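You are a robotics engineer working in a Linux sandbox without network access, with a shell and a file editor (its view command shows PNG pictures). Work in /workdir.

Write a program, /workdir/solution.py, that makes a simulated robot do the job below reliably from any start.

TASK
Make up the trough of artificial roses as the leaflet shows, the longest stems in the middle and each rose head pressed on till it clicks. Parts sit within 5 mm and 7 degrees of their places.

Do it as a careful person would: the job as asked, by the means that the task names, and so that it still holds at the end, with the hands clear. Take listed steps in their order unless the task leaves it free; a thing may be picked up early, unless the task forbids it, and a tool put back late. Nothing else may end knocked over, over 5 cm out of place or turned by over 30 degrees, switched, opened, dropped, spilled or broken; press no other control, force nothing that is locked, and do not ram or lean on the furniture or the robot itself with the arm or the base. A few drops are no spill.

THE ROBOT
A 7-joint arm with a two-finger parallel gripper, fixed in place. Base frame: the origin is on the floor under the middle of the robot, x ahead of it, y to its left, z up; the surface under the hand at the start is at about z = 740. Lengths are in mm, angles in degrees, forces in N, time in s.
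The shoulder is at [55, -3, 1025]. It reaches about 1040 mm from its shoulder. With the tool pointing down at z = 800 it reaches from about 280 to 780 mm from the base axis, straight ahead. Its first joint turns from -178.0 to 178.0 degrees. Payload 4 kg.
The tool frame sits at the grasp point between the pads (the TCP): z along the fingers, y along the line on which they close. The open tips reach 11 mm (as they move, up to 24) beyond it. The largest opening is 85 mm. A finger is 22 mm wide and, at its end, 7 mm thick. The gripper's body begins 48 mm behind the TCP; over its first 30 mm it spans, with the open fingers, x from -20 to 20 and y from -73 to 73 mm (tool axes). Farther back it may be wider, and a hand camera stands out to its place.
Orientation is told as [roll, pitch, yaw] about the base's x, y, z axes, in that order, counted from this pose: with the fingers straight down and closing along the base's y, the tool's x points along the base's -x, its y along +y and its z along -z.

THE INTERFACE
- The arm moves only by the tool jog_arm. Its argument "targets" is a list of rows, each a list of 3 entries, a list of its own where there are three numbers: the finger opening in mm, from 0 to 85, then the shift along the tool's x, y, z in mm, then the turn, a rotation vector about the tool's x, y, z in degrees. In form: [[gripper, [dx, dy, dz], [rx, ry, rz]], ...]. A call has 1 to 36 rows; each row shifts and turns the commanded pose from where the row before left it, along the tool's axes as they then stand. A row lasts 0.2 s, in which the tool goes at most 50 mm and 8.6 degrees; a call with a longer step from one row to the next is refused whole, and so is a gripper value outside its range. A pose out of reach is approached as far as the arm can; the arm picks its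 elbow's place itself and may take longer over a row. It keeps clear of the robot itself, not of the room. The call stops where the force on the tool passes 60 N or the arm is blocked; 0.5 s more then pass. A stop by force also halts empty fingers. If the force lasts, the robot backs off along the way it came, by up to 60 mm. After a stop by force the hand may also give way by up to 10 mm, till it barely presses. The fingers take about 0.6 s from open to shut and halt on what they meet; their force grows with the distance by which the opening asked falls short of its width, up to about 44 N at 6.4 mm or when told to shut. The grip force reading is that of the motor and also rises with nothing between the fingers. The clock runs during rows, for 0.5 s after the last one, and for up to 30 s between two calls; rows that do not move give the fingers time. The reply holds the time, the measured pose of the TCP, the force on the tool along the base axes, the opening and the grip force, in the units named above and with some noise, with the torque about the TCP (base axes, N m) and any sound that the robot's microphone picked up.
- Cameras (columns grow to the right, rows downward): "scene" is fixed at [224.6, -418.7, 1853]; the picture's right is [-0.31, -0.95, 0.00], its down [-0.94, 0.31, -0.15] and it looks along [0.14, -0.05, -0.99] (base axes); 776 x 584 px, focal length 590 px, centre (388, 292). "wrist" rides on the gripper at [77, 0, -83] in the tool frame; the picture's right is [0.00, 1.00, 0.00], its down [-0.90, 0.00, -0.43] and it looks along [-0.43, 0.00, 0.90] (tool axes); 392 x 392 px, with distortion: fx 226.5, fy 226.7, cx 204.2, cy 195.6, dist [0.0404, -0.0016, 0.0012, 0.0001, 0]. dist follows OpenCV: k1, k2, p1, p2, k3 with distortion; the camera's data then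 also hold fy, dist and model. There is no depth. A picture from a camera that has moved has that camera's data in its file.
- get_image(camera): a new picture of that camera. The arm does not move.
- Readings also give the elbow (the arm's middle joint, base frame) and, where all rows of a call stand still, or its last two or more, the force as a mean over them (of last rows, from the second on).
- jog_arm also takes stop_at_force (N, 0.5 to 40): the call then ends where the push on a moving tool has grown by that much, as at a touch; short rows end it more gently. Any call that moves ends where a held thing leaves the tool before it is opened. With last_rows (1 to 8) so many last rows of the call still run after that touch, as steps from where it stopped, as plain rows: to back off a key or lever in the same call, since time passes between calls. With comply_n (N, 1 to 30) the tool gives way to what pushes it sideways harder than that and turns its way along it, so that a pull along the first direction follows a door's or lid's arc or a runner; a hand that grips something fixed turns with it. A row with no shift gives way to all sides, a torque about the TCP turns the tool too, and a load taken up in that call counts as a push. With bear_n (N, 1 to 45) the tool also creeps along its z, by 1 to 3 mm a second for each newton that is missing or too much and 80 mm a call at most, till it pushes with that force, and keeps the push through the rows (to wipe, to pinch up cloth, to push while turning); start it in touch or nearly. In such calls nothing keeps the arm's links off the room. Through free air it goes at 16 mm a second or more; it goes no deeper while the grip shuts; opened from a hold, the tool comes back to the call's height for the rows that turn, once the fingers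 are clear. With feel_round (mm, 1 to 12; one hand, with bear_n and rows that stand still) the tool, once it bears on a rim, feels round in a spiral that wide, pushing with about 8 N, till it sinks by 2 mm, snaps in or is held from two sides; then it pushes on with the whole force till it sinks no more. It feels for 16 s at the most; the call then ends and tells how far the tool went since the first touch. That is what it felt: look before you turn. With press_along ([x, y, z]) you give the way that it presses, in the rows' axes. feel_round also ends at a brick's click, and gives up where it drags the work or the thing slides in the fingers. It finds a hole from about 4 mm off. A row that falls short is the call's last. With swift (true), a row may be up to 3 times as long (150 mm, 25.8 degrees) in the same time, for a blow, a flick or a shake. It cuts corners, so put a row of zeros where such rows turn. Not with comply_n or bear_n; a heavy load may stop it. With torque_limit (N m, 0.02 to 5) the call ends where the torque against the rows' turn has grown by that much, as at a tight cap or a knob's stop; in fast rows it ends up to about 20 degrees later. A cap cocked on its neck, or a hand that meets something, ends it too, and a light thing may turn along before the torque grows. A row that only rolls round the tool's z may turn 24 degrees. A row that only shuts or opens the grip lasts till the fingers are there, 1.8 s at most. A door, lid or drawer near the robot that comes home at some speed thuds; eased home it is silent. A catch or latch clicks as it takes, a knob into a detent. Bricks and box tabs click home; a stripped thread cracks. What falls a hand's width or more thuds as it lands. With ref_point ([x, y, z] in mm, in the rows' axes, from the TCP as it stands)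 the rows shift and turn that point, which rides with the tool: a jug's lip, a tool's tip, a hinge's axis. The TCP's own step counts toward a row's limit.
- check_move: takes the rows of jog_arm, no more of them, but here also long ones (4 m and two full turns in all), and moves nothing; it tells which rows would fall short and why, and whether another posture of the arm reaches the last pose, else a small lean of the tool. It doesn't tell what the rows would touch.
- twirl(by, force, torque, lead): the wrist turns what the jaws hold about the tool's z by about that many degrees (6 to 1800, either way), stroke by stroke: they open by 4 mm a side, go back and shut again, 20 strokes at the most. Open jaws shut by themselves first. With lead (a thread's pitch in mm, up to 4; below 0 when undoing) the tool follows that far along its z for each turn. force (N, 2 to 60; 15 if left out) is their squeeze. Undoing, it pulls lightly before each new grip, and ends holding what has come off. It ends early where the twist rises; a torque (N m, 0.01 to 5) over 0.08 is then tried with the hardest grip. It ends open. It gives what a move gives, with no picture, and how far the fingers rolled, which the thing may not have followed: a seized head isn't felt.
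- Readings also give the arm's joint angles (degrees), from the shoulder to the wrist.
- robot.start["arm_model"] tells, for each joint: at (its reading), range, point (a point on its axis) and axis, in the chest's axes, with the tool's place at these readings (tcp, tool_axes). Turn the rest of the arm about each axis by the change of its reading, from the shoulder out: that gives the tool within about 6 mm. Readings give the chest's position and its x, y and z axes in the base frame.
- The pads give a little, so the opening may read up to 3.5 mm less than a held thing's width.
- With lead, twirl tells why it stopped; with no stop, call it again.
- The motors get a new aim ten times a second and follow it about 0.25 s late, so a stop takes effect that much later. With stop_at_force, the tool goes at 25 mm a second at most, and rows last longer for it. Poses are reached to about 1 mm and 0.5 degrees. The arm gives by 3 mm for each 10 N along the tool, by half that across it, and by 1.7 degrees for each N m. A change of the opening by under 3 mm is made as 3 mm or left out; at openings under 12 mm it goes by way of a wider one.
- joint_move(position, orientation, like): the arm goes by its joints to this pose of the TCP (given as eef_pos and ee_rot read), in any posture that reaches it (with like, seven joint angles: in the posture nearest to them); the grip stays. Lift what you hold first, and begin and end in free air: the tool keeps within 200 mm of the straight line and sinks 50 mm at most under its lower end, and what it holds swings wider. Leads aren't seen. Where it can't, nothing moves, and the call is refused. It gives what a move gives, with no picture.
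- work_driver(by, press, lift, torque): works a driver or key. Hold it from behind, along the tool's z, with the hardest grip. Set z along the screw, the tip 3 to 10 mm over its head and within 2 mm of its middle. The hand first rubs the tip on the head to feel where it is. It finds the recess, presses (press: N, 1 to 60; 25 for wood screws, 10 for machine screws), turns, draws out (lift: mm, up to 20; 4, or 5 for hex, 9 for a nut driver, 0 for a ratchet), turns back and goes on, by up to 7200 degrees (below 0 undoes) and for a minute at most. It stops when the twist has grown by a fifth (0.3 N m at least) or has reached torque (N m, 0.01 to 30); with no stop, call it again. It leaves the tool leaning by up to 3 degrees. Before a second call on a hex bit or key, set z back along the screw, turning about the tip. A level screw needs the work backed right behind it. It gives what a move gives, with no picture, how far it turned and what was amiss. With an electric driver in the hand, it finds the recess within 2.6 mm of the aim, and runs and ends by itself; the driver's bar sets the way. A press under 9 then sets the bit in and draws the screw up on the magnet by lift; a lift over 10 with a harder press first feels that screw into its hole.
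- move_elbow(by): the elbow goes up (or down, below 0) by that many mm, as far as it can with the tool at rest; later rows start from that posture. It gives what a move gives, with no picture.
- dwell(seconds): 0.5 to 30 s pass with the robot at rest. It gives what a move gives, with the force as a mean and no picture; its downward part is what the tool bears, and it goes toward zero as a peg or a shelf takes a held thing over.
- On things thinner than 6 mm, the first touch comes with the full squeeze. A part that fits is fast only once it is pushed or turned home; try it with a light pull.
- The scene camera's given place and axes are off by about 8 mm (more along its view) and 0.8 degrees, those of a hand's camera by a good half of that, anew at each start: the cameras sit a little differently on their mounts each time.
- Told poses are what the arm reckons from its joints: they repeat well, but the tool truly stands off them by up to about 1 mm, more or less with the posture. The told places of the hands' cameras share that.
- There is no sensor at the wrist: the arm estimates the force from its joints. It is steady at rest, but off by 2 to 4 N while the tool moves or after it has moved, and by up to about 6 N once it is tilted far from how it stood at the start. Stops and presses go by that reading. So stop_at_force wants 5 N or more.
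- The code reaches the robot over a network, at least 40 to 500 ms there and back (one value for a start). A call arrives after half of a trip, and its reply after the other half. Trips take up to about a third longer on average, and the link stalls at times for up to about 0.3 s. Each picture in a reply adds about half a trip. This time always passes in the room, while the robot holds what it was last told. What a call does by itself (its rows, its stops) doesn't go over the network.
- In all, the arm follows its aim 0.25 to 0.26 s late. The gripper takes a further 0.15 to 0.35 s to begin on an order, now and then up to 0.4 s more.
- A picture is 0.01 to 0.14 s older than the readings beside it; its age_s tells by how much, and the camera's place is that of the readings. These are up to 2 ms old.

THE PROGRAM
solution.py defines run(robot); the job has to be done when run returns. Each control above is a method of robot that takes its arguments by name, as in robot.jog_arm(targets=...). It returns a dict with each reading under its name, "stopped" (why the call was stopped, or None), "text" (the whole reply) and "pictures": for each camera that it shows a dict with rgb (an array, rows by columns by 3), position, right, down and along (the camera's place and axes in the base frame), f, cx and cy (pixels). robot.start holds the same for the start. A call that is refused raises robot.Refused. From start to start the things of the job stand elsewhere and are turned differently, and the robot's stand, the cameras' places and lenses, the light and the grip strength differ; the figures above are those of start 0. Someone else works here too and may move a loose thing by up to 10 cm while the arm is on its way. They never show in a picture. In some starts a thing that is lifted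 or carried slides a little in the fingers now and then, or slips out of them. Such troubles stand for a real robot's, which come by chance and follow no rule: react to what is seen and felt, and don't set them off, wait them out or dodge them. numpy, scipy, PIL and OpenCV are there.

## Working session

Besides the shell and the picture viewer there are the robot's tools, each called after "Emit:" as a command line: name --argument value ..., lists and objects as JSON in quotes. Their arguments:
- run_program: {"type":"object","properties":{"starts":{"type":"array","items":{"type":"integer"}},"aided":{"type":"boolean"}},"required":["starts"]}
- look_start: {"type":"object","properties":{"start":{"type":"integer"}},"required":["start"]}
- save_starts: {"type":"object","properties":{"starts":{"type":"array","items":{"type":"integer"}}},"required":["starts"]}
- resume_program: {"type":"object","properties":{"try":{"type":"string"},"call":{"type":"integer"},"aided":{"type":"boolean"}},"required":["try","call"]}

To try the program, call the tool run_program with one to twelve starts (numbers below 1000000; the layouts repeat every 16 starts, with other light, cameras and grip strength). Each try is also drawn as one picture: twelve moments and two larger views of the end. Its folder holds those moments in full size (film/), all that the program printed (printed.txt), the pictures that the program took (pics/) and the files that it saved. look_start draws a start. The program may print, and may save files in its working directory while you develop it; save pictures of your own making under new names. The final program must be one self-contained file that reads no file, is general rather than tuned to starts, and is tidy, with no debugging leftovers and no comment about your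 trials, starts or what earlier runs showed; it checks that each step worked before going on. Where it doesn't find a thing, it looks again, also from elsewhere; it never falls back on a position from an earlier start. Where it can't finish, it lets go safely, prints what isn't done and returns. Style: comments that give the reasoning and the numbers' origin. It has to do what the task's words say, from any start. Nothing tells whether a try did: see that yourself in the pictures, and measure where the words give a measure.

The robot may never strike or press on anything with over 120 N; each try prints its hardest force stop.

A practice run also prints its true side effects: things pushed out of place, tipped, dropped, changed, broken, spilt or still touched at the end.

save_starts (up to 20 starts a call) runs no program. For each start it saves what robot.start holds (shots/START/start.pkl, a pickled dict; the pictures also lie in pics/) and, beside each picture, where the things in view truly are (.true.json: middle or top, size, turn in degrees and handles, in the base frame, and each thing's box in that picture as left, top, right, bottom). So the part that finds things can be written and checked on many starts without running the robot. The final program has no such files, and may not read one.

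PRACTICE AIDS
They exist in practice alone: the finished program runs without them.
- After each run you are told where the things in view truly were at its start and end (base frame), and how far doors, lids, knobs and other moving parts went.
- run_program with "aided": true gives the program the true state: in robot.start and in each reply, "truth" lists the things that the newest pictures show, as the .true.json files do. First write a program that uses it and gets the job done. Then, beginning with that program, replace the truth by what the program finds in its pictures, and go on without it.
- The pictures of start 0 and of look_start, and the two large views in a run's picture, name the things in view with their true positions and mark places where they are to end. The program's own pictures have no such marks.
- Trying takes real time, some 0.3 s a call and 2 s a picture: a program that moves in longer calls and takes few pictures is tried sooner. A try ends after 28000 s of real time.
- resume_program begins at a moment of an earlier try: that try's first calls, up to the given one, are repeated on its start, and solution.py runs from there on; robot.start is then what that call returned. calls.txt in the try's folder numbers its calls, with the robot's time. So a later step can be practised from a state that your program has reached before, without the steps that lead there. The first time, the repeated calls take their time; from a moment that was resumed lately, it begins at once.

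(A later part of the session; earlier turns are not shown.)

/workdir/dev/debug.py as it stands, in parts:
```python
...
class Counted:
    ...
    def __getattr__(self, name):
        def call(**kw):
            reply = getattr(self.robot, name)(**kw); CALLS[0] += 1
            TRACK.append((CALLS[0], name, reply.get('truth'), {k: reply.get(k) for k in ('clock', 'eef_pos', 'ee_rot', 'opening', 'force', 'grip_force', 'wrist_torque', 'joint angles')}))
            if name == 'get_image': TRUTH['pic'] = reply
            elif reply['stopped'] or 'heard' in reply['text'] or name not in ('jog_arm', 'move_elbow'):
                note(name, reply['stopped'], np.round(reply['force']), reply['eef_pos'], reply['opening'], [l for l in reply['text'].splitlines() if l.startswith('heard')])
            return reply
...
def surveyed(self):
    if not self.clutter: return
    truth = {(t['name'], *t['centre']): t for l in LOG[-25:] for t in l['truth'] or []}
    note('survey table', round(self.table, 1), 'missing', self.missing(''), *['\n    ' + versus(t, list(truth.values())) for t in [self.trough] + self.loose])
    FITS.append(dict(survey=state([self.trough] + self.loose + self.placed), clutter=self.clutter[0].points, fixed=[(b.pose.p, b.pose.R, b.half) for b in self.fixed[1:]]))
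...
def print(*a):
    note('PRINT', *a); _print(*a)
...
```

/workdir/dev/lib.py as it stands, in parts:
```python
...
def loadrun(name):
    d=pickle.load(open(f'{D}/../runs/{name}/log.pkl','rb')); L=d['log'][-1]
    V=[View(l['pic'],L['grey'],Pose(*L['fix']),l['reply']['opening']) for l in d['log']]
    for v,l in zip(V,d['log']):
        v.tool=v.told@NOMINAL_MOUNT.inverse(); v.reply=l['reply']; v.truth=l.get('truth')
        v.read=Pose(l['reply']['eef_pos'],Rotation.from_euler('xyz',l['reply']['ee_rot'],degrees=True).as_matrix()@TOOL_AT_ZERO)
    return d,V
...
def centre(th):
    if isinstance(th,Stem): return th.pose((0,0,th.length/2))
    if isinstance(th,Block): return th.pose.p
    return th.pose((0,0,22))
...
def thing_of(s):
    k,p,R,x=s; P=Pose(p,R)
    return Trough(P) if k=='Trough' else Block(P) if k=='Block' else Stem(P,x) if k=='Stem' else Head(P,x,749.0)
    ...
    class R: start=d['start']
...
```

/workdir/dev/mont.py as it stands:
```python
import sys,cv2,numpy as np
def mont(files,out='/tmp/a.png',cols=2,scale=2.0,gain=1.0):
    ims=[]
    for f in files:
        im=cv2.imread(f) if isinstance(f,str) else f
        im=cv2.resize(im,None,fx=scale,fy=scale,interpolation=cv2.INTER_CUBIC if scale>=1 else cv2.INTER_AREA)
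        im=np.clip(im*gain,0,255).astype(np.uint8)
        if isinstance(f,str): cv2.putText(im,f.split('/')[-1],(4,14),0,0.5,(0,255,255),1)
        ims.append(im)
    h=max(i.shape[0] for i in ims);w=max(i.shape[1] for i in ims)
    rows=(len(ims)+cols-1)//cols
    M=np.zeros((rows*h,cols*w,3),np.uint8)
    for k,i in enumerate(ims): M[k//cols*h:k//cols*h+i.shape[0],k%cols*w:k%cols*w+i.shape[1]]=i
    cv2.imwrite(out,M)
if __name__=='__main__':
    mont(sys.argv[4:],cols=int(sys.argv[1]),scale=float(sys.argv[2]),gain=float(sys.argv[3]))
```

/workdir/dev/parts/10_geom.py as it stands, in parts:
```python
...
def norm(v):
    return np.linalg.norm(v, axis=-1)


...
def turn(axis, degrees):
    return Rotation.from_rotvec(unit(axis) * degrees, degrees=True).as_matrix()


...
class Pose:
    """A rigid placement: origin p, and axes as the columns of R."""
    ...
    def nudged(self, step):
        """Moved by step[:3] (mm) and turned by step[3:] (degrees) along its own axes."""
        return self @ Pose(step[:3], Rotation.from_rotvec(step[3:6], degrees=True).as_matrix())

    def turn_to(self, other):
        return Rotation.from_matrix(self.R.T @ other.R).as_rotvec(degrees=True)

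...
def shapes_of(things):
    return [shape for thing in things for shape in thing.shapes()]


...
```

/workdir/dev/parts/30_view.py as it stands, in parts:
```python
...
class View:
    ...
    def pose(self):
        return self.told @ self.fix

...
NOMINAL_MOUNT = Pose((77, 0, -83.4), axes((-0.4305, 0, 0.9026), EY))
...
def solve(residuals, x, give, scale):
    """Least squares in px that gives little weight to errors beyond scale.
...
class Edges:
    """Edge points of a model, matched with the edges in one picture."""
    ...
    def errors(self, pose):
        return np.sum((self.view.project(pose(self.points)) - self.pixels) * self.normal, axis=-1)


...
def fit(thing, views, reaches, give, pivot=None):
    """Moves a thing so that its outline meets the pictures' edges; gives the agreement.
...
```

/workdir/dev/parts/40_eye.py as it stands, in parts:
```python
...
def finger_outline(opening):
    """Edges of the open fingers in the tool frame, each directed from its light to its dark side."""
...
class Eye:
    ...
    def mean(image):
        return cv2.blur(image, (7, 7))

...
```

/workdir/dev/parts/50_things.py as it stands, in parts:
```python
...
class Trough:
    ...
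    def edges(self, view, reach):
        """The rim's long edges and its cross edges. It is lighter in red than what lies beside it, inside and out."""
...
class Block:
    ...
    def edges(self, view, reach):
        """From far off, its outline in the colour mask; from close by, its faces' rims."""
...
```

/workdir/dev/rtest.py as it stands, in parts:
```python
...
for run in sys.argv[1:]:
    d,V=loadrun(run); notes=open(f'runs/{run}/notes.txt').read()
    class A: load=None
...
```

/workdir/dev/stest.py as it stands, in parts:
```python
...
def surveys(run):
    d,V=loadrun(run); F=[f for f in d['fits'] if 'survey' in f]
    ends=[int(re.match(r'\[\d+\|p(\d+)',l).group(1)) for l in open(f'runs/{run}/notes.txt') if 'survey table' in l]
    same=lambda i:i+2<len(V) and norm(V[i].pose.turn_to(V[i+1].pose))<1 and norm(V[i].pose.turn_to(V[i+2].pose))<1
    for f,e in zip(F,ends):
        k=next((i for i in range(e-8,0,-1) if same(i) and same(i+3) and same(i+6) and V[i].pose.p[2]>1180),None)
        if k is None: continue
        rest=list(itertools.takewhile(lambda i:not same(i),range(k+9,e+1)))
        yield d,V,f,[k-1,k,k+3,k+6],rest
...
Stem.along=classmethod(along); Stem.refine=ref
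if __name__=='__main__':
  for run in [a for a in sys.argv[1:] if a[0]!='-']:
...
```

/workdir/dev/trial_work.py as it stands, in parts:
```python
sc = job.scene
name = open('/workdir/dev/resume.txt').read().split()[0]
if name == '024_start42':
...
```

View /tmp/a.png

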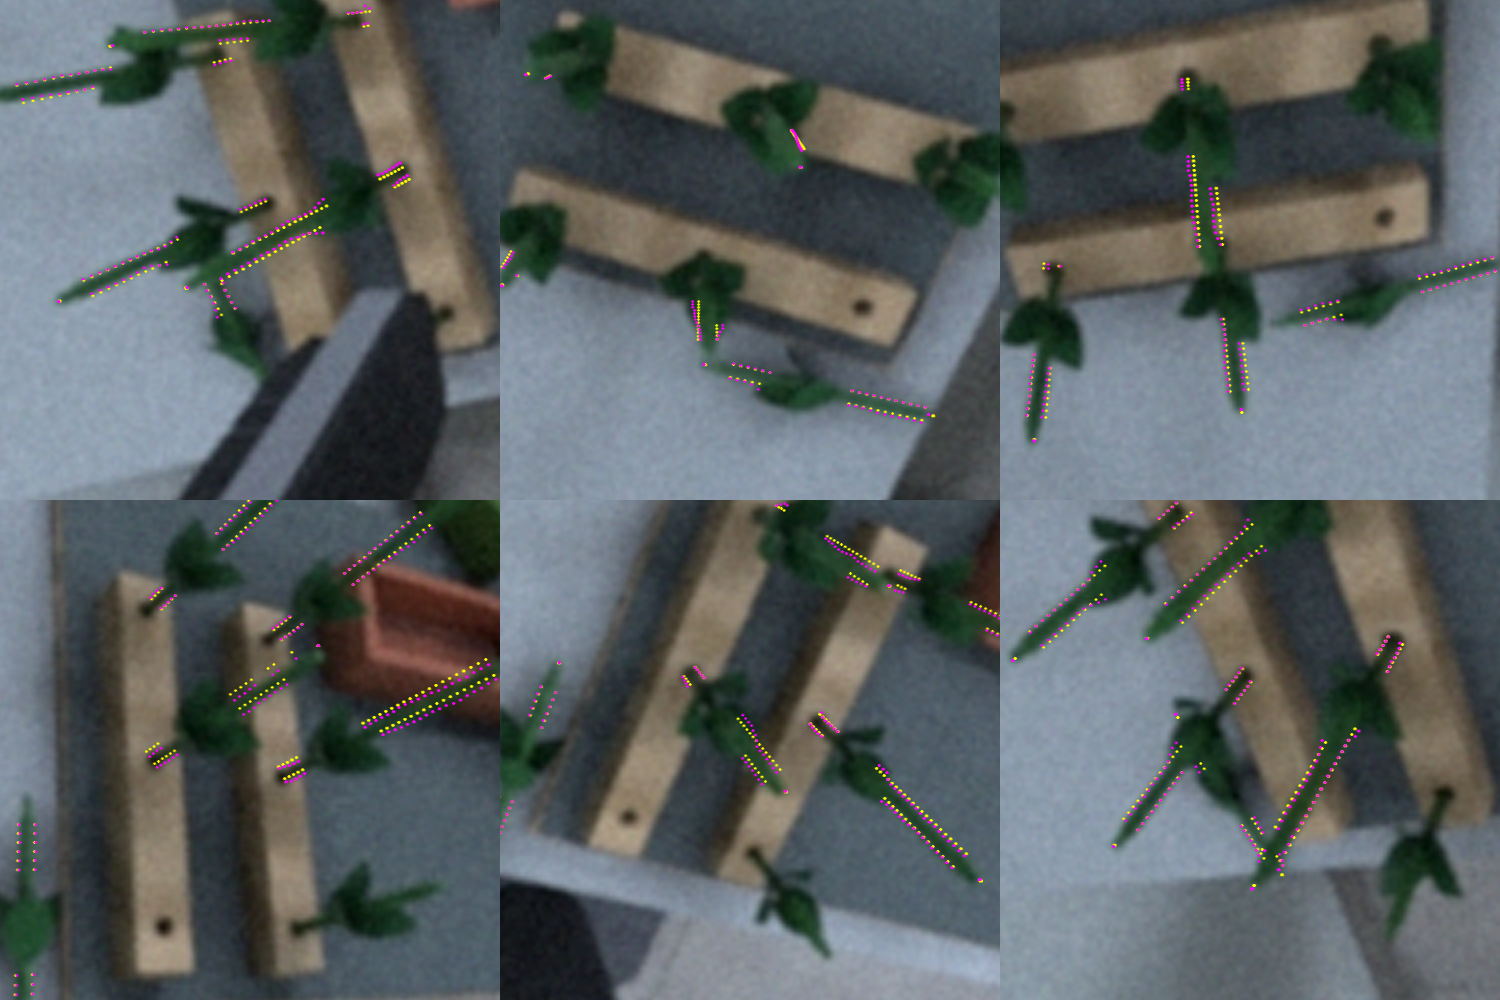

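```bash
cd /workdir; cat dev/parts/40_eye.py
```

```text
# ---------------------------------------------------------------------------------------------
# The hand camera: where to look from, its calibration, and depth from three pictures
# ---------------------------------------------------------------------------------------------
def finger_outline(opening):
    """Edges of the open fingers in the tool frame, each directed from its light to its dark side."""
    half, tip = opening / 2, finger_tip(opening)
    lines = [((-11, 0, -6), (-11, 0, -33), EX, 12), ((-6, 0, -0.86), (5, 0, -0.86), -UP, 4),
             ((11, 1.35, -6), (11, 1.35, -35), -EY, 12), ((11, 6.48, -18), (11, 6.48, -35), EY, 8),
             ((9, 0, -1.92), (9, 1.5, -1.92), -UP, 2), ((11, 2.6, -38.39), (11, 5.4, -38.39), -UP, 3)]
    rows = np.array([[point + (0, half, tip), unit(np.subtract(b, a)), dark]
                     for a, b, dark, count in lines for point in np.linspace(a, b, count)])
    return np.moveaxis(np.vstack([rows, rows * [1, -1, 1]]), 1, 0)


class Eye:
    """Takes pictures with the hand camera from places that the arm can safely reach."""

    def __init__(self, robot, arm):
        self.robot, self.arm = robot, arm
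        self.grey, self.fix, self.last = None, Pose(), None

    def snap(self):
        view = View(self.robot.get_image(camera="wrist")["pictures"]["wrist"], self.grey, self.fix, self.arm.gap)
        # The picture tells where the tool has come to rest; the next moves count from there.
        view.tool = self.arm.aim = view.told @ NOMINAL_MOUNT.inverse()
        if self.arm.load is not None:
            view.screens = [Cloud(view.tool(self.arm.load[:, :3]), 11)]
        self.last = view
        return view

    def foresee(self, tool):
        """The last picture's camera, as it would stand with the tool at that pose."""
        view = copy.copy(self.last)
        view.told = tool @ NOMINAL_MOUNT
        return view

    def look(self, target, distance, tilts, shapes, earlier=(), axis=None, screens=(), roll=None, toward=None):
        """Takes a picture of the target points, from a direction unlike the earlier pictures'.

        tilts are the angles from the vertical to choose from. For a long thing, give its axis:
        then only the direction round that counts. screens are shapes that could hide the target.
        roll (of the last joint) and toward (the direction to the camera) are wishes.
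        """
        arm, target = self.arm, np.atleast_2d(target)
        middle = target.mean(axis=0)
        backs = unit(np.array([heading(a) * np.sin(np.radians(t)) + UP * np.cos(np.radians(t))
                               for t in tilts for a in range(0, 360, 20)]))
        across = (lambda v: unit(v)) if axis is None else (lambda v: unit(np.cross(v, axis)))
        worth = np.zeros(len(backs))
        for view in earlier:
            likeness = across(backs) @ across(view.pose.p - middle)
            worth += 1200 * (np.abs(likeness) if axis is not None else np.maximum(likeness, 0)) ** 4
        if axis is not None:
            worth += 500 * (backs @ axis) ** 2
        if screens:
            worth += 2500 * hidden(target, (middle + distance * backs)[:, None], screens).mean(axis=1)
        if toward is not None:
            worth += 25 * angle(backs, toward)
        # The fingers fill the picture's lower corners, so the target goes 4 to 20 degrees above its middle.
        rays = [arm.mount.R @ (0, -np.sin(np.radians(a)), np.cos(np.radians(a))) for a in (4, 12, 20)]
        spins = Rotation.from_euler("z", range(0, 360, 20), degrees=True).as_matrix()
        turns = np.array([spin @ axes(ray, EX).T for ray in rays for spin in spins])
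        R = np.concatenate([axes(-back, EX) @ turns for back in backs])
        for farther in (1, 1.25, 1.6, 2.1):
            p = np.repeat(middle + farther * distance * backs, len(turns), axis=0) - R @ arm.mount.p
            ease = arm.ease(p, R)
            cost = np.repeat(worth, len(turns)) + arm.effort(p, R) + 15 * np.maximum(15 - ease, 0)
            if roll is not None:
                cost += 10 * np.abs(arm.roll(p, R) - roll)
            order = [k for k in np.argsort(cost) if ease[k] > 2]
            for batch in (order[at:at + 40] for at in range(0, len(order), 40)):
                clear = arm.clearance(p[batch], R[batch], shapes, load=arm.load) > 22
                for k in np.array(batch)[clear][:1]:
                    if arm.travel(Pose(p[k], R[k]), shapes, must=False):
                        return self.snap()
        raise Setback("there is no place to look from")

    def around(self, count, target, distance, tilts, shapes, earlier=(), **wishes):
        """The earlier pictures and count more."""
        views = list(earlier)
        for _ in range(count):
            views.append(self.look(target, distance, tilts, shapes, views, **wishes))
        return views

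    def triple(self, target, distance, tilts, shapes, **wishes):
        """Three pictures for relief(), 45 mm apart; the steps lead back toward the robot."""
        views = [self.look(target, distance, tilts, shapes, **wishes)]
        start, inward = self.arm.aim, unit(level(self.arm.shoulder - self.arm.aim.p))
        for side in (45, -45):
            self.arm.line(start.shifted(turn(UP, side) @ inward * 45))
            views.append(self.snap())
        return views

    def calibrate(self, views, trough):
        """Finds how the camera truly sits; gives the agreement of the trough's edges.

        The trough's rim, seen with the hand turned different ways, must stay in one place, and
        the fingers must show where they are known to be.
        """
        self.grey = np.median([table_grey(view.raw) for view in views], axis=0)
        for view in views:
            view.balance(self.grey)
        hand = copy.copy(views[0])
        hand.told, hand.opening, hand.masks = NOMINAL_MOUNT, None, {}
        fingers = np.mean([view.rgb.mean(axis=2) for view in views], axis=0)
        outline = finger_outline(views[0].opening)
        # The camera may sit 10 mm off, 20 px at the fingers: first try every shift, in steps of 1 mm.
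        hand.fix, shifts = Pose(), grid(*[np.arange(-16, 17)] * 3).reshape(-1, 1, 3)
        normal = hand.normals(*outline)[1]
        pixels = hand.pixels(NOMINAL_MOUNT.local(outline[0]) - shifts)
        fall = hand.at(fingers, pixels - normal) - hand.at(fingers, pixels + normal)
        start, x = trough.pose, np.r_[shifts[np.clip(fall, -0.05, 0.05).sum(axis=1).argmax(), 0], np.zeros(9)]

        def adopt(x):
            self.fix, trough.pose = Pose().nudged(x[:6]), start.nudged(x[6:])
            for view in views + [hand]:
                view.fix = self.fix

        def residuals(x):
            adopt(x)
            return np.concatenate([e.errors(trough.pose) for e in rim] + [3 * own.errors(Pose())])

        for reach in (9, 7, 5, 4, 3, 3, 2, 2):
            adopt(x)
            rim = [e for view in views for e in trough.edges(view, reach)]
            own = Edges(hand, Pose(), fingers, outline, 2.5, 0.01)
            x = solve(residuals, x, (8, 8, 8, 1, 1, 1) + trough.GIVE, reach / 4)
            for view in views:
                view.masks = {}
        adopt(x)
        self.arm.mount = NOMINAL_MOUNT @ self.fix
        return min(agreement(rim, trough.pose), agreement([own], Pose()))


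def relief(views):
    """Points on patterned surfaces, and their colours' names, from three pictures taken close together.

    The other two are warped onto the first for one depth after another; a pixel's depth is the
    one at which its surroundings match both.
    """
    first = views[0]
    matrix = np.array([[first.focal[0], 0, first.centre[0]], [0, first.focal[1], first.centre[1]], [0, 0, 1]])
    images = [cv2.undistort(np.sqrt(view.rgb.mean(axis=2)), matrix, view.dist) for view in views]
    shown = [cv2.undistort(np.float32(view.unmasked()), matrix, view.dist) for view in views]

    def mean(image):
        return cv2.blur(image, (7, 7))

    def spread(image):
        return np.sqrt(np.maximum(mean(image * image) - mean(image) ** 2, 0) + 0.004 ** 2)

    nearness, scores = np.linspace(1 / 1200, 1 / 110, 100), []
    for w in nearness:
        matches = []
        for view, image, valid in list(zip(views, images, shown))[1:]:
            step = view.pose.inverse() @ first.pose
            warp = matrix @ (step.R + np.outer(step.p, UP) * w) @ np.linalg.inv(matrix)
            image, valid = (cv2.warpPerspective(i, warp, tuple(first.size), flags=cv2.INTER_LINEAR | cv2.WARP_INVERSE_MAP)
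                            for i in (image, valid))
            match = (mean(image * images[0]) - mean(image) * mean(images[0])) / (spread(image) * spread(images[0]))
            matches.append(np.where(mean(valid * shown[0]) > 0.999, match, 0))
        scores.append(np.minimum(*matches))
    scores = np.array(scores)
    best, top = scores.argmax(axis=0), scores.max(axis=0)
    rival = np.where(np.abs(np.arange(len(nearness))[:, None, None] - best) > 3, scores, -1).max(axis=0)
    depth = np.where((top > 0.8) & (top - rival > 0.08), best, -1).astype(np.int16)
    cv2.filterSpeckles(depth, -1, 80, 1)
    rows, columns = np.nonzero(depth > 0)
    local = np.c_[columns, rows, np.ones(len(rows))] @ np.linalg.inv(matrix).T / nearness[depth[rows, columns], None]
    names = ("green", "pink", "yellow", "clay", "wood")
    return first.pose(local), np.select([first.at(first.mask(n), first.pixels(local), False) for n in names], names, "white")
```

```bash
cd /workdir; cat > /tmp/v.py <<'E'
import sys; sys.path.insert(0,'/workdir/dev')
from lib import *
def ba(run,idx=None,show=True):
    d,V=loadrun(run); f=[f for f in d['fits'] if 'survey' in f][0]
    S=[thing_of(s) for s in f['survey']]; tr=S[0]
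    fix=Pose(*d['log'][-1]['fix'])
    print(run,'fix',fix.p.round(1),Pose().turn_to(fix).round(2))
    hand=copy.copy(V[0]); hand.told,hand.opening,hand.masks=NOMINAL_MOUNT,None,{}
    fingers=np.mean([v.rgb.mean(axis=2) for v in V[:13]],axis=0)
    own=Edges(hand,Pose(),fingers,finger_outline(V[0].opening),2.5,0.01)
    print(' fingers',own.expected,len(own.points),np.round(own.errors(Pose()),1))
    for i in idx or range(0,20):
        E=tr.edges(V[i],3); e=np.concatenate([e.errors(tr.pose) for e in E])
        if len(e)>20:
            t=copy.copy(tr); t.screens=[]; q=fit(t,[V[i]],(3,2,2),(5,5,0.001,0.001,0.001,0.001),Pose(tr.pose.p))
            print(' ',i,len(e),'rms %.2f'%e.std(),'shift',(t.pose.p-tr.pose.p).round(1)[:2],'q%.2f'%q,V[i].pose.p.round(),np.round(V[i].reply['joint angles']))
ba('030_start105',[0,1,2,3,4,7,10,13,14,15,16,17,18,19,20,21,22])
ba('030_start103',[0,1,2,3,4,7,10,13,14,15,16])
E
python3 /tmp/v.py
```

```text
030_start105 fix [-2.   1.   2.2] [-0.03 -0.59 -0.02]
 fingers 82 82 [ 0.   0.  -0.   0.  -0.  -0.  -0.  -0.  -0.1 -0.  -0.  -0.1 -0.   0.1
  0.1 -0.1 -0.3 -0.2 -0.2 -0.2 -0.2 -0.1 -0.1 -0.1 -0.1 -0.  -0.  -0.1
 -0.1 -0.1 -0.1 -0.1 -0.  -0.1 -0.1 -0.2 -0.   0.1  0.   0.1 -0.2 -0.3
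 -0.1 -0.1 -0.2 -0.2 -0.1 -0.1 -0.1 -0.  -0.1 -0.1  0.1 -0.1 -0.2  0.
  0.1 -0.2 -0.1 -0.1 -0.2 -0.1 -0.2 -0.2 -0.3 -0.2 -0.2 -0.2 -0.3 -0.1
 -0.1 -0.1 -0.1  0.   0.   0.   0.1 -0.1  0.4  0.2  0.2 -0.1]
  1 77 rms 0.25 shift [ 1.  -0.2] q1.00 [ 427. -342. 1306.] [-19.  22.  23.  50.  -3.  99. -81.]
  2 103 rms 0.18 shift [ 1.2 -0.6] q1.00 [ 352. -418. 1305.] [-31.  19.  25.  54.  -6.  96. -67.]
  3 190 rms 0.28 shift [0.1 0.4] q0.97 [ 322. -434. 1251.] [-40.  10.  20.  78.   4.  80.  -1.]
  4 97 rms 0.32 shift [-1.2 -0.9] q1.00 [ 222. -668. 1225.] [-87.  41.  10.  42. -35.  82.  76.]
  7 140 rms 0.30 shift [ 0.  -0.4] q0.94 [ 329. -485. 1228.] [-38.  16.  36.  78. -17.  74.  14.]
  10 45 rms 0.35 shift [0.3 0.9] q1.00 [ 463. -331. 1229.] [ -9.  23.  35.  64. -12.  85. -80.]
  13 56 rms 0.52 shift [ 0.2 -0.8] q1.00 [ 358. -362. 1181.] [-29.  25.  36.  67. -30.  98. -84.]
  14 232 rms 1.41 shift [-2.8  4. ] q0.78 [ 549.    9. 1136.] [ 37.  27.  13.  98.  49.  79. -82.]
  15 191 rms 1.13 shift [-0.9  2.1] q0.89 [ 683. -175. 1180.] [-10.  42.  -7.  38.  25. 106.  -8.]
  16 80 rms 0.95 shift [-1.1  0.4] q0.98 [ 459. -489. 1133.] [-63.  41.  -9.  47. -21. 100. -13.]
  17 40 rms 0.92 shift [-1.6 -2.7] q1.03 [ 239. -251. 1112.] [ -57.   16.   22.   99.  -39.   83. -144.]
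  18 235 rms 1.45 shift [-4.2  2.2] q0.97 [ 364.  -32. 1111.] [  28.   14.  -14.  131.   60.   73. -155.]
  19 235 rms 0.99 shift [-3.8  1.1] q0.83 [ 418.   46. 1103.] [  33.   28.  -16.  117.   56.   88. -136.]
  20 215 rms 1.52 shift [-1.7  3.6] q0.84 [ 657.  -41. 1102.] [  3.  42. -20.  61.  45. 103. -41.]
  21 53 rms 1.36 shift [-1.4  0.7] q1.00 [ 513. -464. 1096.] [-53.  50.  -8.  34. -13. 110. -16.]
  22 61 rms 0.73 shift [-1.7 -3.2] q1.00 [ 230. -300. 1098.] [ -55.   22.   20.   89.  -32.   90. -120.]
030_start103 fix [ 2.5  2.1 -0.5] [0.22 0.52 0.03]
 fingers 82 82 [-0.1 -0.  -0.  -0.   0.   0.1 -0.1 -0.   0.  -0.   0.   0.1 -0.1 -0.1
 -0.  -0.  -0.1  0.   0.  -0.1  0.  -0.  -0.  -0.1 -0.  -0.1 -0.  -0.1
 -0.1 -0.2 -0.1 -0.   0.  -0.1 -0.1 -0.  -0.1  0.1 -0.1 -0.1 -0.4 -0.
 -0.1 -0.2 -0.1 -0.  -0.1 -0.1 -0.1 -0.1 -0.1 -0.  -0.1  0.   0.2  0.
  0.1 -0.1 -0.1 -0.1 -0.1 -0.1 -0.1 -0.1 -0.1 -0.1 -0.1 -0.1 -0.1 -0.1
 -0.1 -0.  -0.1  0.  -0.1  0.  -0.   0.1  0.3  0.1  0.1 -0. ]
  0 132 rms 0.33 shift [0.1 0.2] q0.94 [ 202. -468. 1253.] [ -54.   22.    3.   63.   20.   89. -104.]
  1 121 rms 0.43 shift [-0.1 -0.1] q0.94 [ 202. -626. 1230.] [-98.  45. -14.  35. -20.  92.  88.]
  2 129 rms 0.38 shift [-0.  -0.2] q0.94 [ 165. -600. 1230.] [-103.   40.  -15.   44.  -21.   90.   93.]
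  3 131 rms 0.34 shift [-0.1  0.2] q0.94 [ 228. -588. 1230.] [-98.  38. -15.  49. -21.  85.  88.]
  4 134 rms 0.38 shift [ 0.2 -0.1] q0.94 [ 314. -518. 1229.] [-70.  23.  -0.  62. -12.  89.   8.]
  7 65 rms 0.12 shift [0.3 0.3] q1.00 [ 486. -228. 1230.] [ 12.  16.  37.  76.  -1.  78. -77.]
  10 239 rms 0.25 shift [0.6 0.2] q0.98 [ 531.   -6. 1175.] [ 40.  25.  25.  86.  30.  82. -83.]
  13 130 rms 0.41 shift [ 0.8 -0.3] q0.90 [ 677. -128. 1173.] [ -4.  40.  -2.  44.  20. 104. -13.]
  14 90 rms 0.25 shift [-0.5 -0.3] q1.00 [ 230. -522. 1107.] [-85.  28.  -0.  79. -12.  66.  90.]
  15 92 rms 0.28 shift [-0.3  0.2] q1.00 [ 193. -497. 1108.] [-89.  24.   0.  85. -13.  64.  95.]
  16 98 rms 0.10 shift [0.  0.1] q1.00 [ 254. -485. 1107.] [-81.  23.  -0.  86. -12.  62.  86.]
```

```bash
cd /workdir; cat > /tmp/v.py <<'E'
import sys; sys.path.insert(0,'/workdir/dev')
from lib import *
def ba(run,idx,wf=3,extra=False,quiet=False):
    d,V=loadrun(run); f=[f for f in d['fits'] if 'survey' in f][0]
    S=[thing_of(s) for s in f['survey']]; tr=S[0]
    fix0=Pose(*d['log'][-1]['fix'])
    T=next(t for l in d['log'] for t in l['truth'] or [] if 'trough' in t['name'])
    hand=copy.copy(V[0]); hand.told,hand.opening,hand.masks=NOMINAL_MOUNT,None,{}
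    fingers=np.mean([v.rgb.mean(axis=2) for v in V[:13]],axis=0); outline=finger_outline(V[0].opening)
    views=[V[i] for i in idx]; start=tr.pose; x=np.r_[fix0.p,Pose().turn_to(fix0),np.zeros(9)]
    f0=V[0].focal.copy(); c0=V[0].centre.copy()
    def adopt(x):
        fix,tr.pose=Pose().nudged(x[:6]),start.nudged(x[6:12])
        for v in views+[hand]: v.fix=fix; v.focal=f0*(1+x[12]/100); v.centre=c0+x[13:15]
    def res(x):
        adopt(x); return np.concatenate([e.errors(tr.pose) for e in rim]+[wf*own.errors(Pose())])
    for reach in (5,4,3,3,2,2):
        adopt(x); rim=[e for v in views for e in tr.edges(v,reach)]; own=Edges(hand,Pose(),fingers,outline,2.5,.01)
        x=solve(res,x,(8,8,8,1,1,1)+tr.GIVE+((2,3,3) if extra else (1e-3,)*3),reach/4)
    adopt(x)
    print(run,len(idx),'wf',wf,'x',x[:6].round(2),x[12:].round(2),'trough err',(tr.pose((0,0,-23))-T['centre']).round(1),'rms',np.concatenate([e.errors(tr.pose) for e in rim]).std().round(2),'own',own.errors(Pose()).std().round(2))
    if not quiet: print('   ',[(i,float(np.concatenate([e.errors(tr.pose) for e in tr.edges(V[i],3)]).std().round(2))) for i in idx if sum(len(e.points) for e in tr.edges(V[i],3))>20])
if __name__=='__main__':
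    ba('030_start105',range(3,13))
    ba('030_start105',range(3,23))
    ba('030_start105',range(3,23),wf=0.3)
    ba('030_start105',range(3,23),extra=True)
    ba('030_start105',range(3,13),wf=0.3)
E
cp /tmp/v.py dev/ba.py; python3 /tmp/v.py; grep -n "def solve" -A22 dev/parts/10_geom.py; grep -n "GIVE" dev/parts/50_things.py
```

```text
030_start105 10 wf 3 x [-1.96  1.01  2.15 -0.03 -0.59 -0.02] [ 0.  0. -0.] trough err [ 2.4 -0.1  0.5] rms 0.31 own 0.11
    [(3, 0.28), (4, 0.32), (5, 0.22), (6, 0.59), (7, 0.3), (8, 0.37), (9, 0.19), (10, 0.35), (11, 0.14), (12, 0.38)]
030_start105 20 wf 3 x [-2.76  1.38  2.15  0.23 -0.29 -0.24] [ 0.  0. -0.] trough err [ 2.3 -2.   0.1] rms 0.45 own 0.18
    [(3, 0.25), (4, 0.36), (5, 0.13), (6, 0.52), (7, 0.33), (8, 0.43), (9, 0.32), (10, 0.31), (11, 0.24), (12, 0.26), (13, 0.27), (14, 0.54), (15, 0.57), (16, 0.23), (17, 0.22), (18, 0.9), (19, 0.72), (20, 0.49), (21, 0.41), (22, 0.17)]
030_start105 20 wf 0.3 x [-2.76  0.93  2.85  0.2  -0.29 -0.27] [ 0.  0. -0.] trough err [ 2.5 -1.8 -0.2] rms 0.45 own 0.61
    [(3, 0.3), (4, 0.34), (5, 0.16), (6, 0.58), (7, 0.35), (8, 0.41), (9, 0.3), (10, 0.24), (11, 0.21), (12, 0.25), (13, 0.28), (14, 0.53), (15, 0.57), (16, 0.23), (17, 0.23), (18, 0.9), (19, 0.74), (20, 0.52), (21, 0.49), (22, 0.16)]
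030_start105 20 wf 3 x [-2.86  1.45  1.22  0.61 -0.23 -0.26] [ 0.71  0.11 -1.41] trough err [ 2.3 -2.1 -0.4] rms 0.45 own 0.17
    [(3, 0.29), (4, 0.31), (5, 0.17), (6, 0.54), (7, 0.35), (8, 0.38), (9, 0.27), (10, 0.28), (11, 0.21), (12, 0.2), (13, 0.36), (14, 0.47), (15, 0.6), (16, 0.32), (17, 0.47), (18, 0.57), (19, 0.74), (20, 0.54), (21, 0.36), (22, 0.19)]
030_start105 10 wf 0.3 x [-1.93  1.05  2.46 -0.02 -0.63  0.01] [ 0.  0. -0.] trough err [2.5 0.  0.2] rms 0.31 own 0.32
    [(3, 0.28), (4, 0.31), (5, 0.22), (6, 0.56), (7, 0.29), (8, 0.37), (9, 0.19), (10, 0.34), (11, 0.14), (12, 0.36)]
35:    GIVE = (20, 20, 10, 0.001, 0.001, 5)        # it stands level
140:    GIVE = (20, 20, 20, 5, 5, 10)
194:        agreed, slanted = fit(self, views, reaches, self.GIVE), self.pose
248:            fit(block, views, (12, 10, 8, 6, 4, 3), cls.GIVE)
```

```bash
cd /workdir; cat dev/parts/20_arm.py; grep -n "def solve" -A22 dev/parts/*.py | cut -d- -f3-
```

```text
# ---------------------------------------------------------------------------------------------
# The arm: reach, clearance, paths
# ---------------------------------------------------------------------------------------------
OPEN = 85.0


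class Setback(Exception):
    """A step did not go as planned; the caller looks again and tries anew."""


def finger_tip(opening):
    """How far the tips reach beyond the TCP: they swing on 57.5 mm links, from 11 to 24 mm."""
    return np.sqrt(57.5 ** 2 - (37 - (OPEN - opening) / 2) ** 2) - 33


def hand_balls(opening, mount):
    """Balls (x, y, z, radius in the tool frame) that cover fingers, gripper, camera and wrist."""
    half, tip = opening / 2, finger_tip(opening)
    side = [(x, half + 3.7, tip - back, 3.7) for x in (-7.3, 0, 7.3) for back in (3.7, 11, 18, 26, 34)]
    side += [(x, half + y, tip, 0) for x in (-11, 11) for y in (0, 7)]
    side += [(x, half + y, tip - back, r) for x in (-5, 5) for y, back, r in ((8, 20, 6), (11, 33, 8))]
    inner, outer = np.array([half + 8, tip - 44.5]), np.array([half + 25.5, tip - 51])
    knuckle = np.array([55 + 7 * opening / OPEN, -63 - 24 * opening / OPEN])
    for t in (0, 0.33, 0.66, 1):
        side += [(x, *(inner + t * ([13, -77] - inner)), 7.5) for x in (-12, 0, 12)]
        side.append((0, *(outer + t * (knuckle - outer)), 11))
    side += [(0, 20, -68, 21), (0, 40, -80, 16), (62, 24, -160, 26)]
    middle = [(0, 0, -68, 21), (0, 0, -100, 41), (0, 0, -128, 42), (0, 0, -165, 49), (0, 0, -205, 49),
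              (0, 0, -255, 52), (0, 0, -310, 58), (62, 0, -160, 26), (55, 0, -120, 18),
              (*mount((0, 0, -10)), 23)]
    side = np.array(side, float)
    return np.vstack([side, side * [1, -1, 1, 1], middle])


class Arm:
    """Moves the tool along checked paths, with the elbow up and the wrist bent one way."""

    def __init__(self, robot):
        self.robot = robot
        self.reply = robot.start
        self.aim = self.pose                    # the commanded pose, from which rows count
        self.opening = OPEN                     # the commanded opening
        self.load = None                        # balls of the held thing, in the tool frame
        self.sounds = ""
        self.rng = np.random.default_rng(0)
        model = robot.start["arm_model"]
        joints = np.array(model["point"]) + robot.start["chest position"]
        self.shoulder = np.array([*joints[0, :2], joints[1, 2]])
        self.upper, self.fore = norm(joints[3] - joints[1]), norm(joints[5] - joints[3])
        self.hand = norm(np.array(model["tcp"]) - model["point"][5])
        self.mount = NOMINAL_MOUNT              # the hand camera in the tool frame

    # ---- readings
    @property
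    def pose(self):
        rotation = Rotation.from_euler("xyz", self.reply["ee_rot"], degrees=True).as_matrix()
        return Pose(self.reply["eef_pos"], rotation @ TOOL_AT_ZERO)

    @property
    def force(self):
        return np.array(self.reply["force"], float)

    @property
    def gap(self):
        return self.reply["opening"]

    # ---- kinematics, for arrays of places p and tool directions z
    def _links(self, p, z):
        """Elbow, wrist, the shoulder's distance to it, and the axes of the elbow and wrist joints."""
        wrist = p - self.hand * z
        reach = norm(wrist - self.shoulder)
        out = unit(wrist - self.shoulder)
        hinge = unit(np.cross(UP, out))
        along = np.clip((reach ** 2 + self.upper ** 2 - self.fore ** 2) / (2 * reach), 0, self.upper)
        elbow = (self.shoulder + along[..., None] * out
                 + np.sqrt(self.upper ** 2 - along ** 2)[..., None] * np.cross(out, hinge))
        return elbow, wrist, reach, hinge, unit(np.cross(wrist - elbow, z))

    def roll(self, p, R):
        """The last joint's angle."""
        pitch = self._links(p, R[..., 2])[4]
        return np.degrees(np.arctan2(np.sum(pitch * R[..., 0], -1), -np.sum(pitch * R[..., 1], -1)))

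    def with_roll(self, p, z, roll):
        """The tool's axes for a direction and an angle of the last joint."""
        pitch = self._links(p, z)[4]
        across, roll = np.cross(z, pitch), np.radians(roll)[..., None]
        x = np.sin(roll) * pitch + np.cos(roll) * across
        return np.stack([x, np.cross(z, x), z], axis=-1)

    def ease(self, p, R):
        """How far poses keep from the joints' limits and from postures in which joints race.

        Those are a straight elbow or wrist and an upright upper arm. Below 0 is to be shunned, and
        the reach ends at -4.5. The unit is about a degree; 2 mm of reach count as one.
        """
        z = R[..., 2]
        elbow, wrist, reach, hinge, pitch = self._links(p, z)
        bend = angle(wrist - elbow, z)
        lean = 90 - angle(elbow - self.shoulder, level(wrist - self.shoulder))
        return np.min([(self.upper + self.fore - 9 - reach) / 2, (reach - 290) / 2, lean - 7,
                       (norm(level(wrist - self.shoulder)) - 220) / 2, bend - 22, 113 - bend,
                       125 - angle(hinge, pitch), 160 - np.abs(self.roll(p, R))], axis=0)

    def gaps(self, p, R, shapes, opening=None, load=None):
        """For each pose and shape, the least distance from hand, forearm and load to it."""
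        balls = hand_balls(self.opening if opening is None else opening, self.mount)
        if load is not None:
            balls = np.vstack([balls, load])
        elbow, wrist = self._links(p, R[..., 2])[:2]
        forearm = wrist[:, None] + np.array([0.2, 0.4, 0.7])[:, None] * (elbow - wrist)[:, None]
        centres = np.concatenate([p[:, None] + balls[:, :3] @ R.transpose(0, 2, 1), forearm], axis=1)
        radii = np.r_[balls[:, 3], 55, 55, 55]
        # A ball that stays over 40 from a shape in all these poses needs no closer look.
        middles = centres.mean(axis=0)
        extents = norm(centres - middles).max(axis=0) + radii + 40
        gaps = np.full((len(p), len(shapes)), 40.0)
        for k, shape in enumerate(shapes):
            near = shape.distance(middles) < extents
            if near.any():
                gaps[:, k] = (shape.distance(centres[:, near]) - radii[near]).min(axis=1, initial=40)
        return gaps

    def clearance(self, p, R, shapes, opening=None, load=None):
        return self.gaps(p, R, shapes, opening, load).min(axis=1)

    # ---- paths
    def _node(self, pose):
        return np.r_[pose.p, pose.z, self.roll(pose.p, pose.R)]

    @staticmethod
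    def _length(a, b):
        """The length of a leg; a degree counts as the 3 mm that it moves the hand's far parts."""
        return norm(a[..., :3] - b[..., :3]) + 3 * angle(a[..., 3:6], b[..., 3:6]) + 1.5 * np.abs(a[..., 6] - b[..., 6])

    def effort(self, p, R, start=None):
        """How long the ways to these poses are, from start or from where the tool is."""
        nodes = np.concatenate([p, R[..., 2], self.roll(p, R)[..., None]], axis=-1)
        return self._length(self._node(start or self.aim), nodes)

    def _leg(self, a, b, spacing):
        """Poses from node a to node b. The last joint turns evenly, so it never meets its stop."""
        t = np.linspace(0, 1, 2 + int(self._length(a, b) / spacing))[:, None]
        nodes = a + t * (b - a)
        p, z = nodes[:, :3], unit(nodes[:, 3:6])
        return p, self.with_roll(p, z, nodes[:, 6])

    def plan(self, goal, shapes, margin):
        """Nodes of a short free path to goal, or None."""
        first, last = self._node(self.aim), self._node(goal)
        ends_p, ends_R = np.array([self.aim.p, goal.p]), np.array([self.aim.R, goal.R])
        tight = self.gaps(ends_p, ends_R, shapes, load=self.load)
        stiff = min(self.ease(ends_p, ends_R).min() - 1, 0)

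        def free(a, b):
            p, R = self._leg(a, b, 14)
            if self.ease(p, R).min() < stiff:
                return False
            # Where an end is itself tight, the margin grows from what it has: steeply up to 0, then slowly.
            away = norm(p[:, None] - ends_p)[..., None]
            need = np.minimum(tight + 0.6 * away, np.maximum(tight, 0) + 0.12 * away).min(axis=1) - 1
            return all(np.all(self.gaps(p[k::4], R[k::4], shapes, load=self.load) >= need[k::4].clip(max=margin))
                       for k in (2, 0, 1, 3) if len(p) > k)

        def cost(route):
            return sum(self._length(a, b) + 40 for a, b in zip(route, route[1:]))

        def stray(node, spread):
            shift = np.r_[self.rng.normal(0, spread, 2), abs(self.rng.normal(0, spread))]
            lean = node[3:6] + self.rng.normal(0, spread / 500, 3) - self.rng.uniform(0, spread / 100) * UP
            return np.r_[node[:3] + shift, unit(lean), np.clip(node[6] + self.rng.normal(0, spread / 4), -150, 150)]

        def moved(node, by):
            return np.r_[node[:3] + by, node[3:]]

        if free(first, last):
            return [first, last]
        routes = []
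        for rise in (25, 60, 110, 170):
            top = max(first[2], last[2]) + rise
            routes += [[first, moved(first, (top - first[2]) * UP), moved(last, (top - last[2]) * UP), last],
                       [first, moved(first, -rise * first[3:6]), moved(last, -rise * last[3:6]), last]]
        routes += [[first, stray(first + self.rng.uniform() * (last - first), 90), last] for _ in range(60)]
        for route in sorted(routes, key=cost):
            if all(free(a, b) for a, b in zip(route, route[1:])):
                return route
        # No simple route: grow a tree of free legs from either end until they can be joined.
        trees = [[[first]], [[last]]]
        for k in range(700):
            mine, other = trees[k % 2], trees[1 - k % 2]
            branch = mine[self.rng.integers(len(mine))]
            node = stray(branch[-1], self.rng.choice([30, 60, 120]))
            if not free(branch[-1], node):
                continue
            mine.append(branch + [node])
            for twig in sorted(other, key=lambda b: self._length(b[-1], node))[:2]:
                if free(node, twig[-1]):
                    route = (mine[-1] + twig[::-1])[::-1 if k % 2 else 1]
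                    short = [0]
                    while short[-1] < len(route) - 1:
                        short.append(next(j for j in range(len(route) - 1, short[-1], -1)
                                          if j == short[-1] + 1 or free(route[short[-1]], route[j])))
                    return [route[j] for j in short]
        return None

    # ---- moves
    def _take(self, reply):
        self.reply = reply
        self.sounds += "".join(line for line in reply["text"].splitlines() if line.startswith("heard"))

    def follow(self, poses, **options):
        """Runs one row for each pose; gives the reason if the call was stopped."""
        for at in range(0, len(poses), 36):
            rows, last = [], self.aim
            for pose in poses[at:at + 36]:
                rows.append([self.opening, last.local(pose.p).tolist(), last.turn_to(pose).tolist()])
                last = pose
            self._take(self.robot.jog_arm(targets=rows, **options))
            self.aim = last
            if self.reply["stopped"] or "out of reach" in self.reply["text"]:
                self.aim = self.pose
                return self.reply["stopped"] or "fell short"
        return None

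    def line(self, goal, step=25.0, **options):
        """Moves straight to goal by rows of at most step mm."""
        return self.follow(self.aim.steps_to(goal, step, 6), **options)

    def travel(self, goal, shapes, must=True):
        """Goes to goal round the shapes; tells whether there was a way."""
        route = self.plan(goal, shapes, 18) or self.plan(goal, shapes, 9)
        if route is None:
            if must:
                raise Setback("there is no free way")
            return False
        poses = []
        for a, b in zip(route, route[1:]):
            leg = [Pose(*pose) for pose in zip(*self._leg(a, b, 5))]
            kept = [leg[0]]
            for pose, after in zip(leg[1:], leg[2:]):
                if norm(after.p - kept[-1].p) > 42 or norm(kept[-1].turn_to(after)) > 8:
                    kept.append(pose)
            # The arm follows 0.25 s late; a row at rest keeps it from cutting the corner.
            poses += kept[1:] + [leg[-1], leg[-1]]
        poses.pop()
        # The elbow swings out as the wrist goes round the base, so it is raised every 30 degrees.
        wrists = np.array([level(pose.p - self.hand * pose.z - self.shoulder) for pose in [self.aim] + poses])
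        swing = np.cumsum(angle(wrists[:-1], wrists[1:]))
        stage = np.floor(swing / (swing[-1] + 0.01) * np.ceil(swing[-1] / 30))
        for k in np.unique(stage):
            stopped = self.follow([pose for pose, s in zip(poses, stage) if s == k])
            self.raise_elbow()
            if stopped:
                raise Setback(f"a move ended early: {stopped}")
        return True

    def raise_elbow(self):
        """Brings the elbow back over the arm's plane, where the reach model has it."""
        if norm(self._links(self.aim.p, self.aim.z)[0] - self.reply["elbow"]) > 35:
            with contextlib.suppress(self.robot.Refused):
                self._take(self.robot.move_elbow(by=150.0))

    def grip(self, opening):
        self.opening = float(opening)
        return self.follow([self.aim])
dev/parts/30_view.py:179:def solve(residuals, x, give, scale):
    """Least squares in px that gives little weight to errors beyond scale.

    give tells how far from 0 each unknown may well be; that holds those that the pictures don't.
    """
    hold = 1 / np.square(give)
    for _ in range(5):
        errors = residuals(x)
        slopes = np.column_stack([(residuals(x + 0.01 * e) - errors) / 0.01 for e in np.eye(len(x))])
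        weighed = slopes.T / (1 + (errors / scale) ** 2)
        x = x - np.linalg.solve(weighed @ slopes + np.diag(hold), weighed @ errors + hold * x)
    return x


class Edges:
    """Edge points of a model, matched with the edges in one picture."""

    def __init__(self, view, pose, image, outline, reach, least=0.012):
        points, along, outward = outline
        here, normal = view.normals(pose(points), along @ pose.R.T, outward @ pose.R.T)
        offset = view.steepest_fall(image, here, normal, reach, least)
        found = np.isfinite(offset)
        self.view, self.expected = view, np.count_nonzero(view.shows(here))
```

```bash
cd /workdir; cat > dev/ba2.py <<'E'
import sys; sys.path.insert(0,'/workdir/dev')
from lib import *
def joint_axes(start,q):
    m=start['arm_model']; P=np.array(m['point'],float)+start['chest position']; A=np.array(m['axis'],float); T=Pose(); out=[]
    for p,a,dq in zip(P,A,np.array(q)-m['at']):
        out.append((T(p),T.R@a)); R=turn(a,dq); T=T@Pose(p-R@p,R)
    return out
def ba(run,modes,upto=None):
    d,V=loadrun(run); f=[f for f in d['fits'] if 'survey' in f][0]
    import re
    ends=[int(re.match(r'\[\d+\|p(\d+)',l).group(1)) for l in open(f'runs/{run}/notes.txt') if 'survey table' in l]
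    last=upto or ends[0]+3
    fix0=Pose(*d['log'][-1]['fix'])
    T=next(t for l in d['log'] for t in l['truth'] or [] if 'trough' in t['name'])
    hand=copy.copy(V[0]); hand.told,hand.opening,hand.masks=NOMINAL_MOUNT,None,{}
    fingers=np.mean([v.rgb.mean(axis=2) for v in V[:10]],axis=0); outline=finger_outline(V[0].opening)
    for v in V[:last]: v.told0=v.told; v.ax=joint_axes(d['start'],v.reply['joint angles'])
    out=[run]
    for mode in modes:
        tr=thing_of(f['survey'][0]); tr.screens=shapes_of([thing_of(s) for s in f['survey'][1:]])
        views=V[:last]; start=tr.pose; x=np.r_[fix0.p,Pose().turn_to(fix0),np.zeros(13)]
        def adopt(x):
            fix,tr.pose=Pose().nudged(x[:6]),start.nudged(x[6:12]); hand.fix=fix
            for v in views:
                v.fix=fix; w=sum(np.radians(dq)*a for (p,a),dq in zip(v.ax,x[12:])); s=sum(np.radians(dq)*np.cross(a,v.told0.p-p) for (p,a),dq in zip(v.ax,x[12:]))
                v.told=Pose(v.told0.p+s,Rotation.from_rotvec(w).as_matrix()@v.told0.R)
        def res(x):
            adopt(x); return np.concatenate([e.errors(tr.pose) for e in rim]+[3*own.errors(Pose())])
        for reach in ((3,) if mode=='none' else (4,3,2)):
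            adopt(x); rim=[e for v in views for e in tr.edges(v,reach)]; own=Edges(hand,Pose(),fingers,outline,2.5,.01)
            if mode!='none': x=solve(res,x,(8,8,8,1,1,1)+tr.GIVE+((1e-4,)+(0.05,)*5+(1e-4,) if mode=='joints' else (1e-4,)*7),reach/4)
        adopt(x)
        per=[np.concatenate([e.errors(tr.pose) for e in tr.edges(v,3)]) for v in views]; per=[np.sqrt(np.mean(e**2)) for e in per if len(e)>40]
        out.append(f"{mode}: rms {np.mean(per):.2f} max {np.max(per):.2f} terr {(tr.pose((0,0,-23))-T['centre']).round(1)}"+('' if mode=='none' else f" dfix {norm(x[:3]-fix0.p):.1f}/{norm(x[3:6]-Pose().turn_to(fix0)):.2f}")+(f" dq {x[13:18].round(2)}" if mode=='joints' else ''))
    print(' | '.join(out),flush=True)
if __name__=='__main__':
    for r in sys.argv[1:]: ba(r,('none','fix','joints'))
E
(python3 dev/ba2.py 030_start105 030_start100 030_start101 030_start102 030_start103 030_start104 > /tmp/o1 &  python3 dev/ba2.py 030_start106 030_start107 030_start108 030_start109 030_start110 030_start111 > /tmp/o2; wait); cat /tmp/o1 /tmp/o2
```

```text
030_start105 | none: rms 0.67 max 1.55 terr [ 2.4 -0.1  0.5] | fix: rms 0.46 max 1.02 terr [ 1.6 -1.2  0.1] dfix 0.6/0.28 | joints: rms 0.33 max 0.66 terr [ 0.6 -0.2  0.9] dfix 0.3/0.15 dq [ 0.03 -0.13 -0.05  0.18  0.09]
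030_start100 | none: rms 0.31 max 0.68 terr [-0.5 -0.1 -1.2] | fix: rms 0.27 max 0.51 terr [-0.5 -0.1 -0.3] dfix 0.1/0.03 | joints: rms 0.27 max 0.49 terr [-0.4 -0.  -0.3] dfix 0.1/0.04 dq [-0.01 -0.03  0.01  0.02 -0.01]
030_start101 | none: rms 0.31 max 0.72 terr [-0.5 -1.4  0.1] | fix: rms 0.29 max 0.57 terr [-0.4 -1.3  0.1] dfix 0.0/0.01 | joints: rms 0.22 max 0.36 terr [-0.2  0.1 -0.3] dfix 0.1/0.07 dq [-0.01 -0.02  0.07 -0.04  0.03]
030_start102 | none: rms 0.32 max 0.74 terr [-0.4 -1.1 -0.4] | fix: rms 0.27 max 0.53 terr [-0.4 -0.6  0.7] dfix 0.2/0.10 | joints: rms 0.24 max 0.37 terr [0.4 0.1 0.4] dfix 0.1/0.09 dq [-0.   -0.03 -0.01 -0.06  0.04]
030_start103 | none: rms 0.30 max 0.48 terr [0.6 0.9 0.3] | fix: rms 0.29 max 0.48 terr [0.6 0.8 0.2] dfix 0.1/0.03 | joints: rms 0.29 max 0.51 terr [0.5 1.  0.3] dfix 0.1/0.03 dq [ 0.03  0.02 -0.01 -0.02  0.02]
030_start104 | none: rms 0.34 max 0.91 terr [-0.4  1.4 -1. ] | fix: rms 0.25 max 0.44 terr [-0.2  1.3  0.4] dfix 0.2/0.10 | joints: rms 0.24 max 0.39 terr [ 0.2  1.5 -0. ] dfix 0.1/0.07 dq [-0.   -0.01  0.01 -0.03 -0.02]
030_start106 | none: rms 0.40 max 1.19 terr [-1.   0.4 -1.3] | fix: rms 0.30 max 0.95 terr [-0.9  0.3 -0.1] dfix 0.2/0.05 | joints: rms 0.30 max 0.93 terr [-0.7  0.2 -0.3] dfix 0.2/0.05 dq [-0.01  0.03  0.01 -0.01 -0.02]
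030_start107 | none: rms 0.28 max 0.59 terr [-0.2  0.2  0.6] | fix: rms 0.25 max 0.49 terr [-0.3  0.2 -0. ] dfix 0.1/0.03 | joints: rms 0.25 max 0.50 terr [-0.4  0.5  0.5] dfix 0.1/0.04 dq [-0.01 -0.02 -0.02  0.01  0.05]
030_start108 | none: rms 0.31 max 0.58 terr [-0.5  0.2 -0.2] | fix: rms 0.27 max 0.44 terr [-0.6  0.4  0.2] dfix 0.2/0.08 | joints: rms 0.26 max 0.44 terr [-0.4  0.9  0.2] dfix 0.1/0.06 dq [ 0.01 -0.   -0.01 -0.04  0.04]
030_start109 | none: rms 0.39 max 1.35 terr [ 0.5 -1.6 -0.4] | fix: rms 0.32 max 0.57 terr [ 0.8 -1.5  0.9] dfix 0.2/0.08 | joints: rms 0.25 max 0.38 terr [1.1 0.3 0. ] dfix 0.1/0.10 dq [ 0.07 -0.05  0.06 -0.07  0.01]
030_start110 | none: rms 0.55 max 1.63 terr [-0.9 -0.5 -1.5] | fix: rms 0.35 max 0.63 terr [-0.8 -0.5  0.7] dfix 0.2/0.11 | joints: rms 0.33 max 0.63 terr [-0.  -0.8 -0.2] dfix 0.2/0.09 dq [ 0.01 -0.03  0.04 -0.02 -0.1 ]
030_start111 | none: rms 0.39 max 0.60 terr [-0.4  0.8 -1.3] | fix: rms 0.37 max 0.53 terr [-0.4  0.7 -1.1] dfix 0.2/0.08 | joints: rms 0.36 max 0.52 terr [-0.9  0.1 -0.8] dfix 0.2/0.12 dq [ 0.02  0.05 -0.03  0.02  0.01]
```

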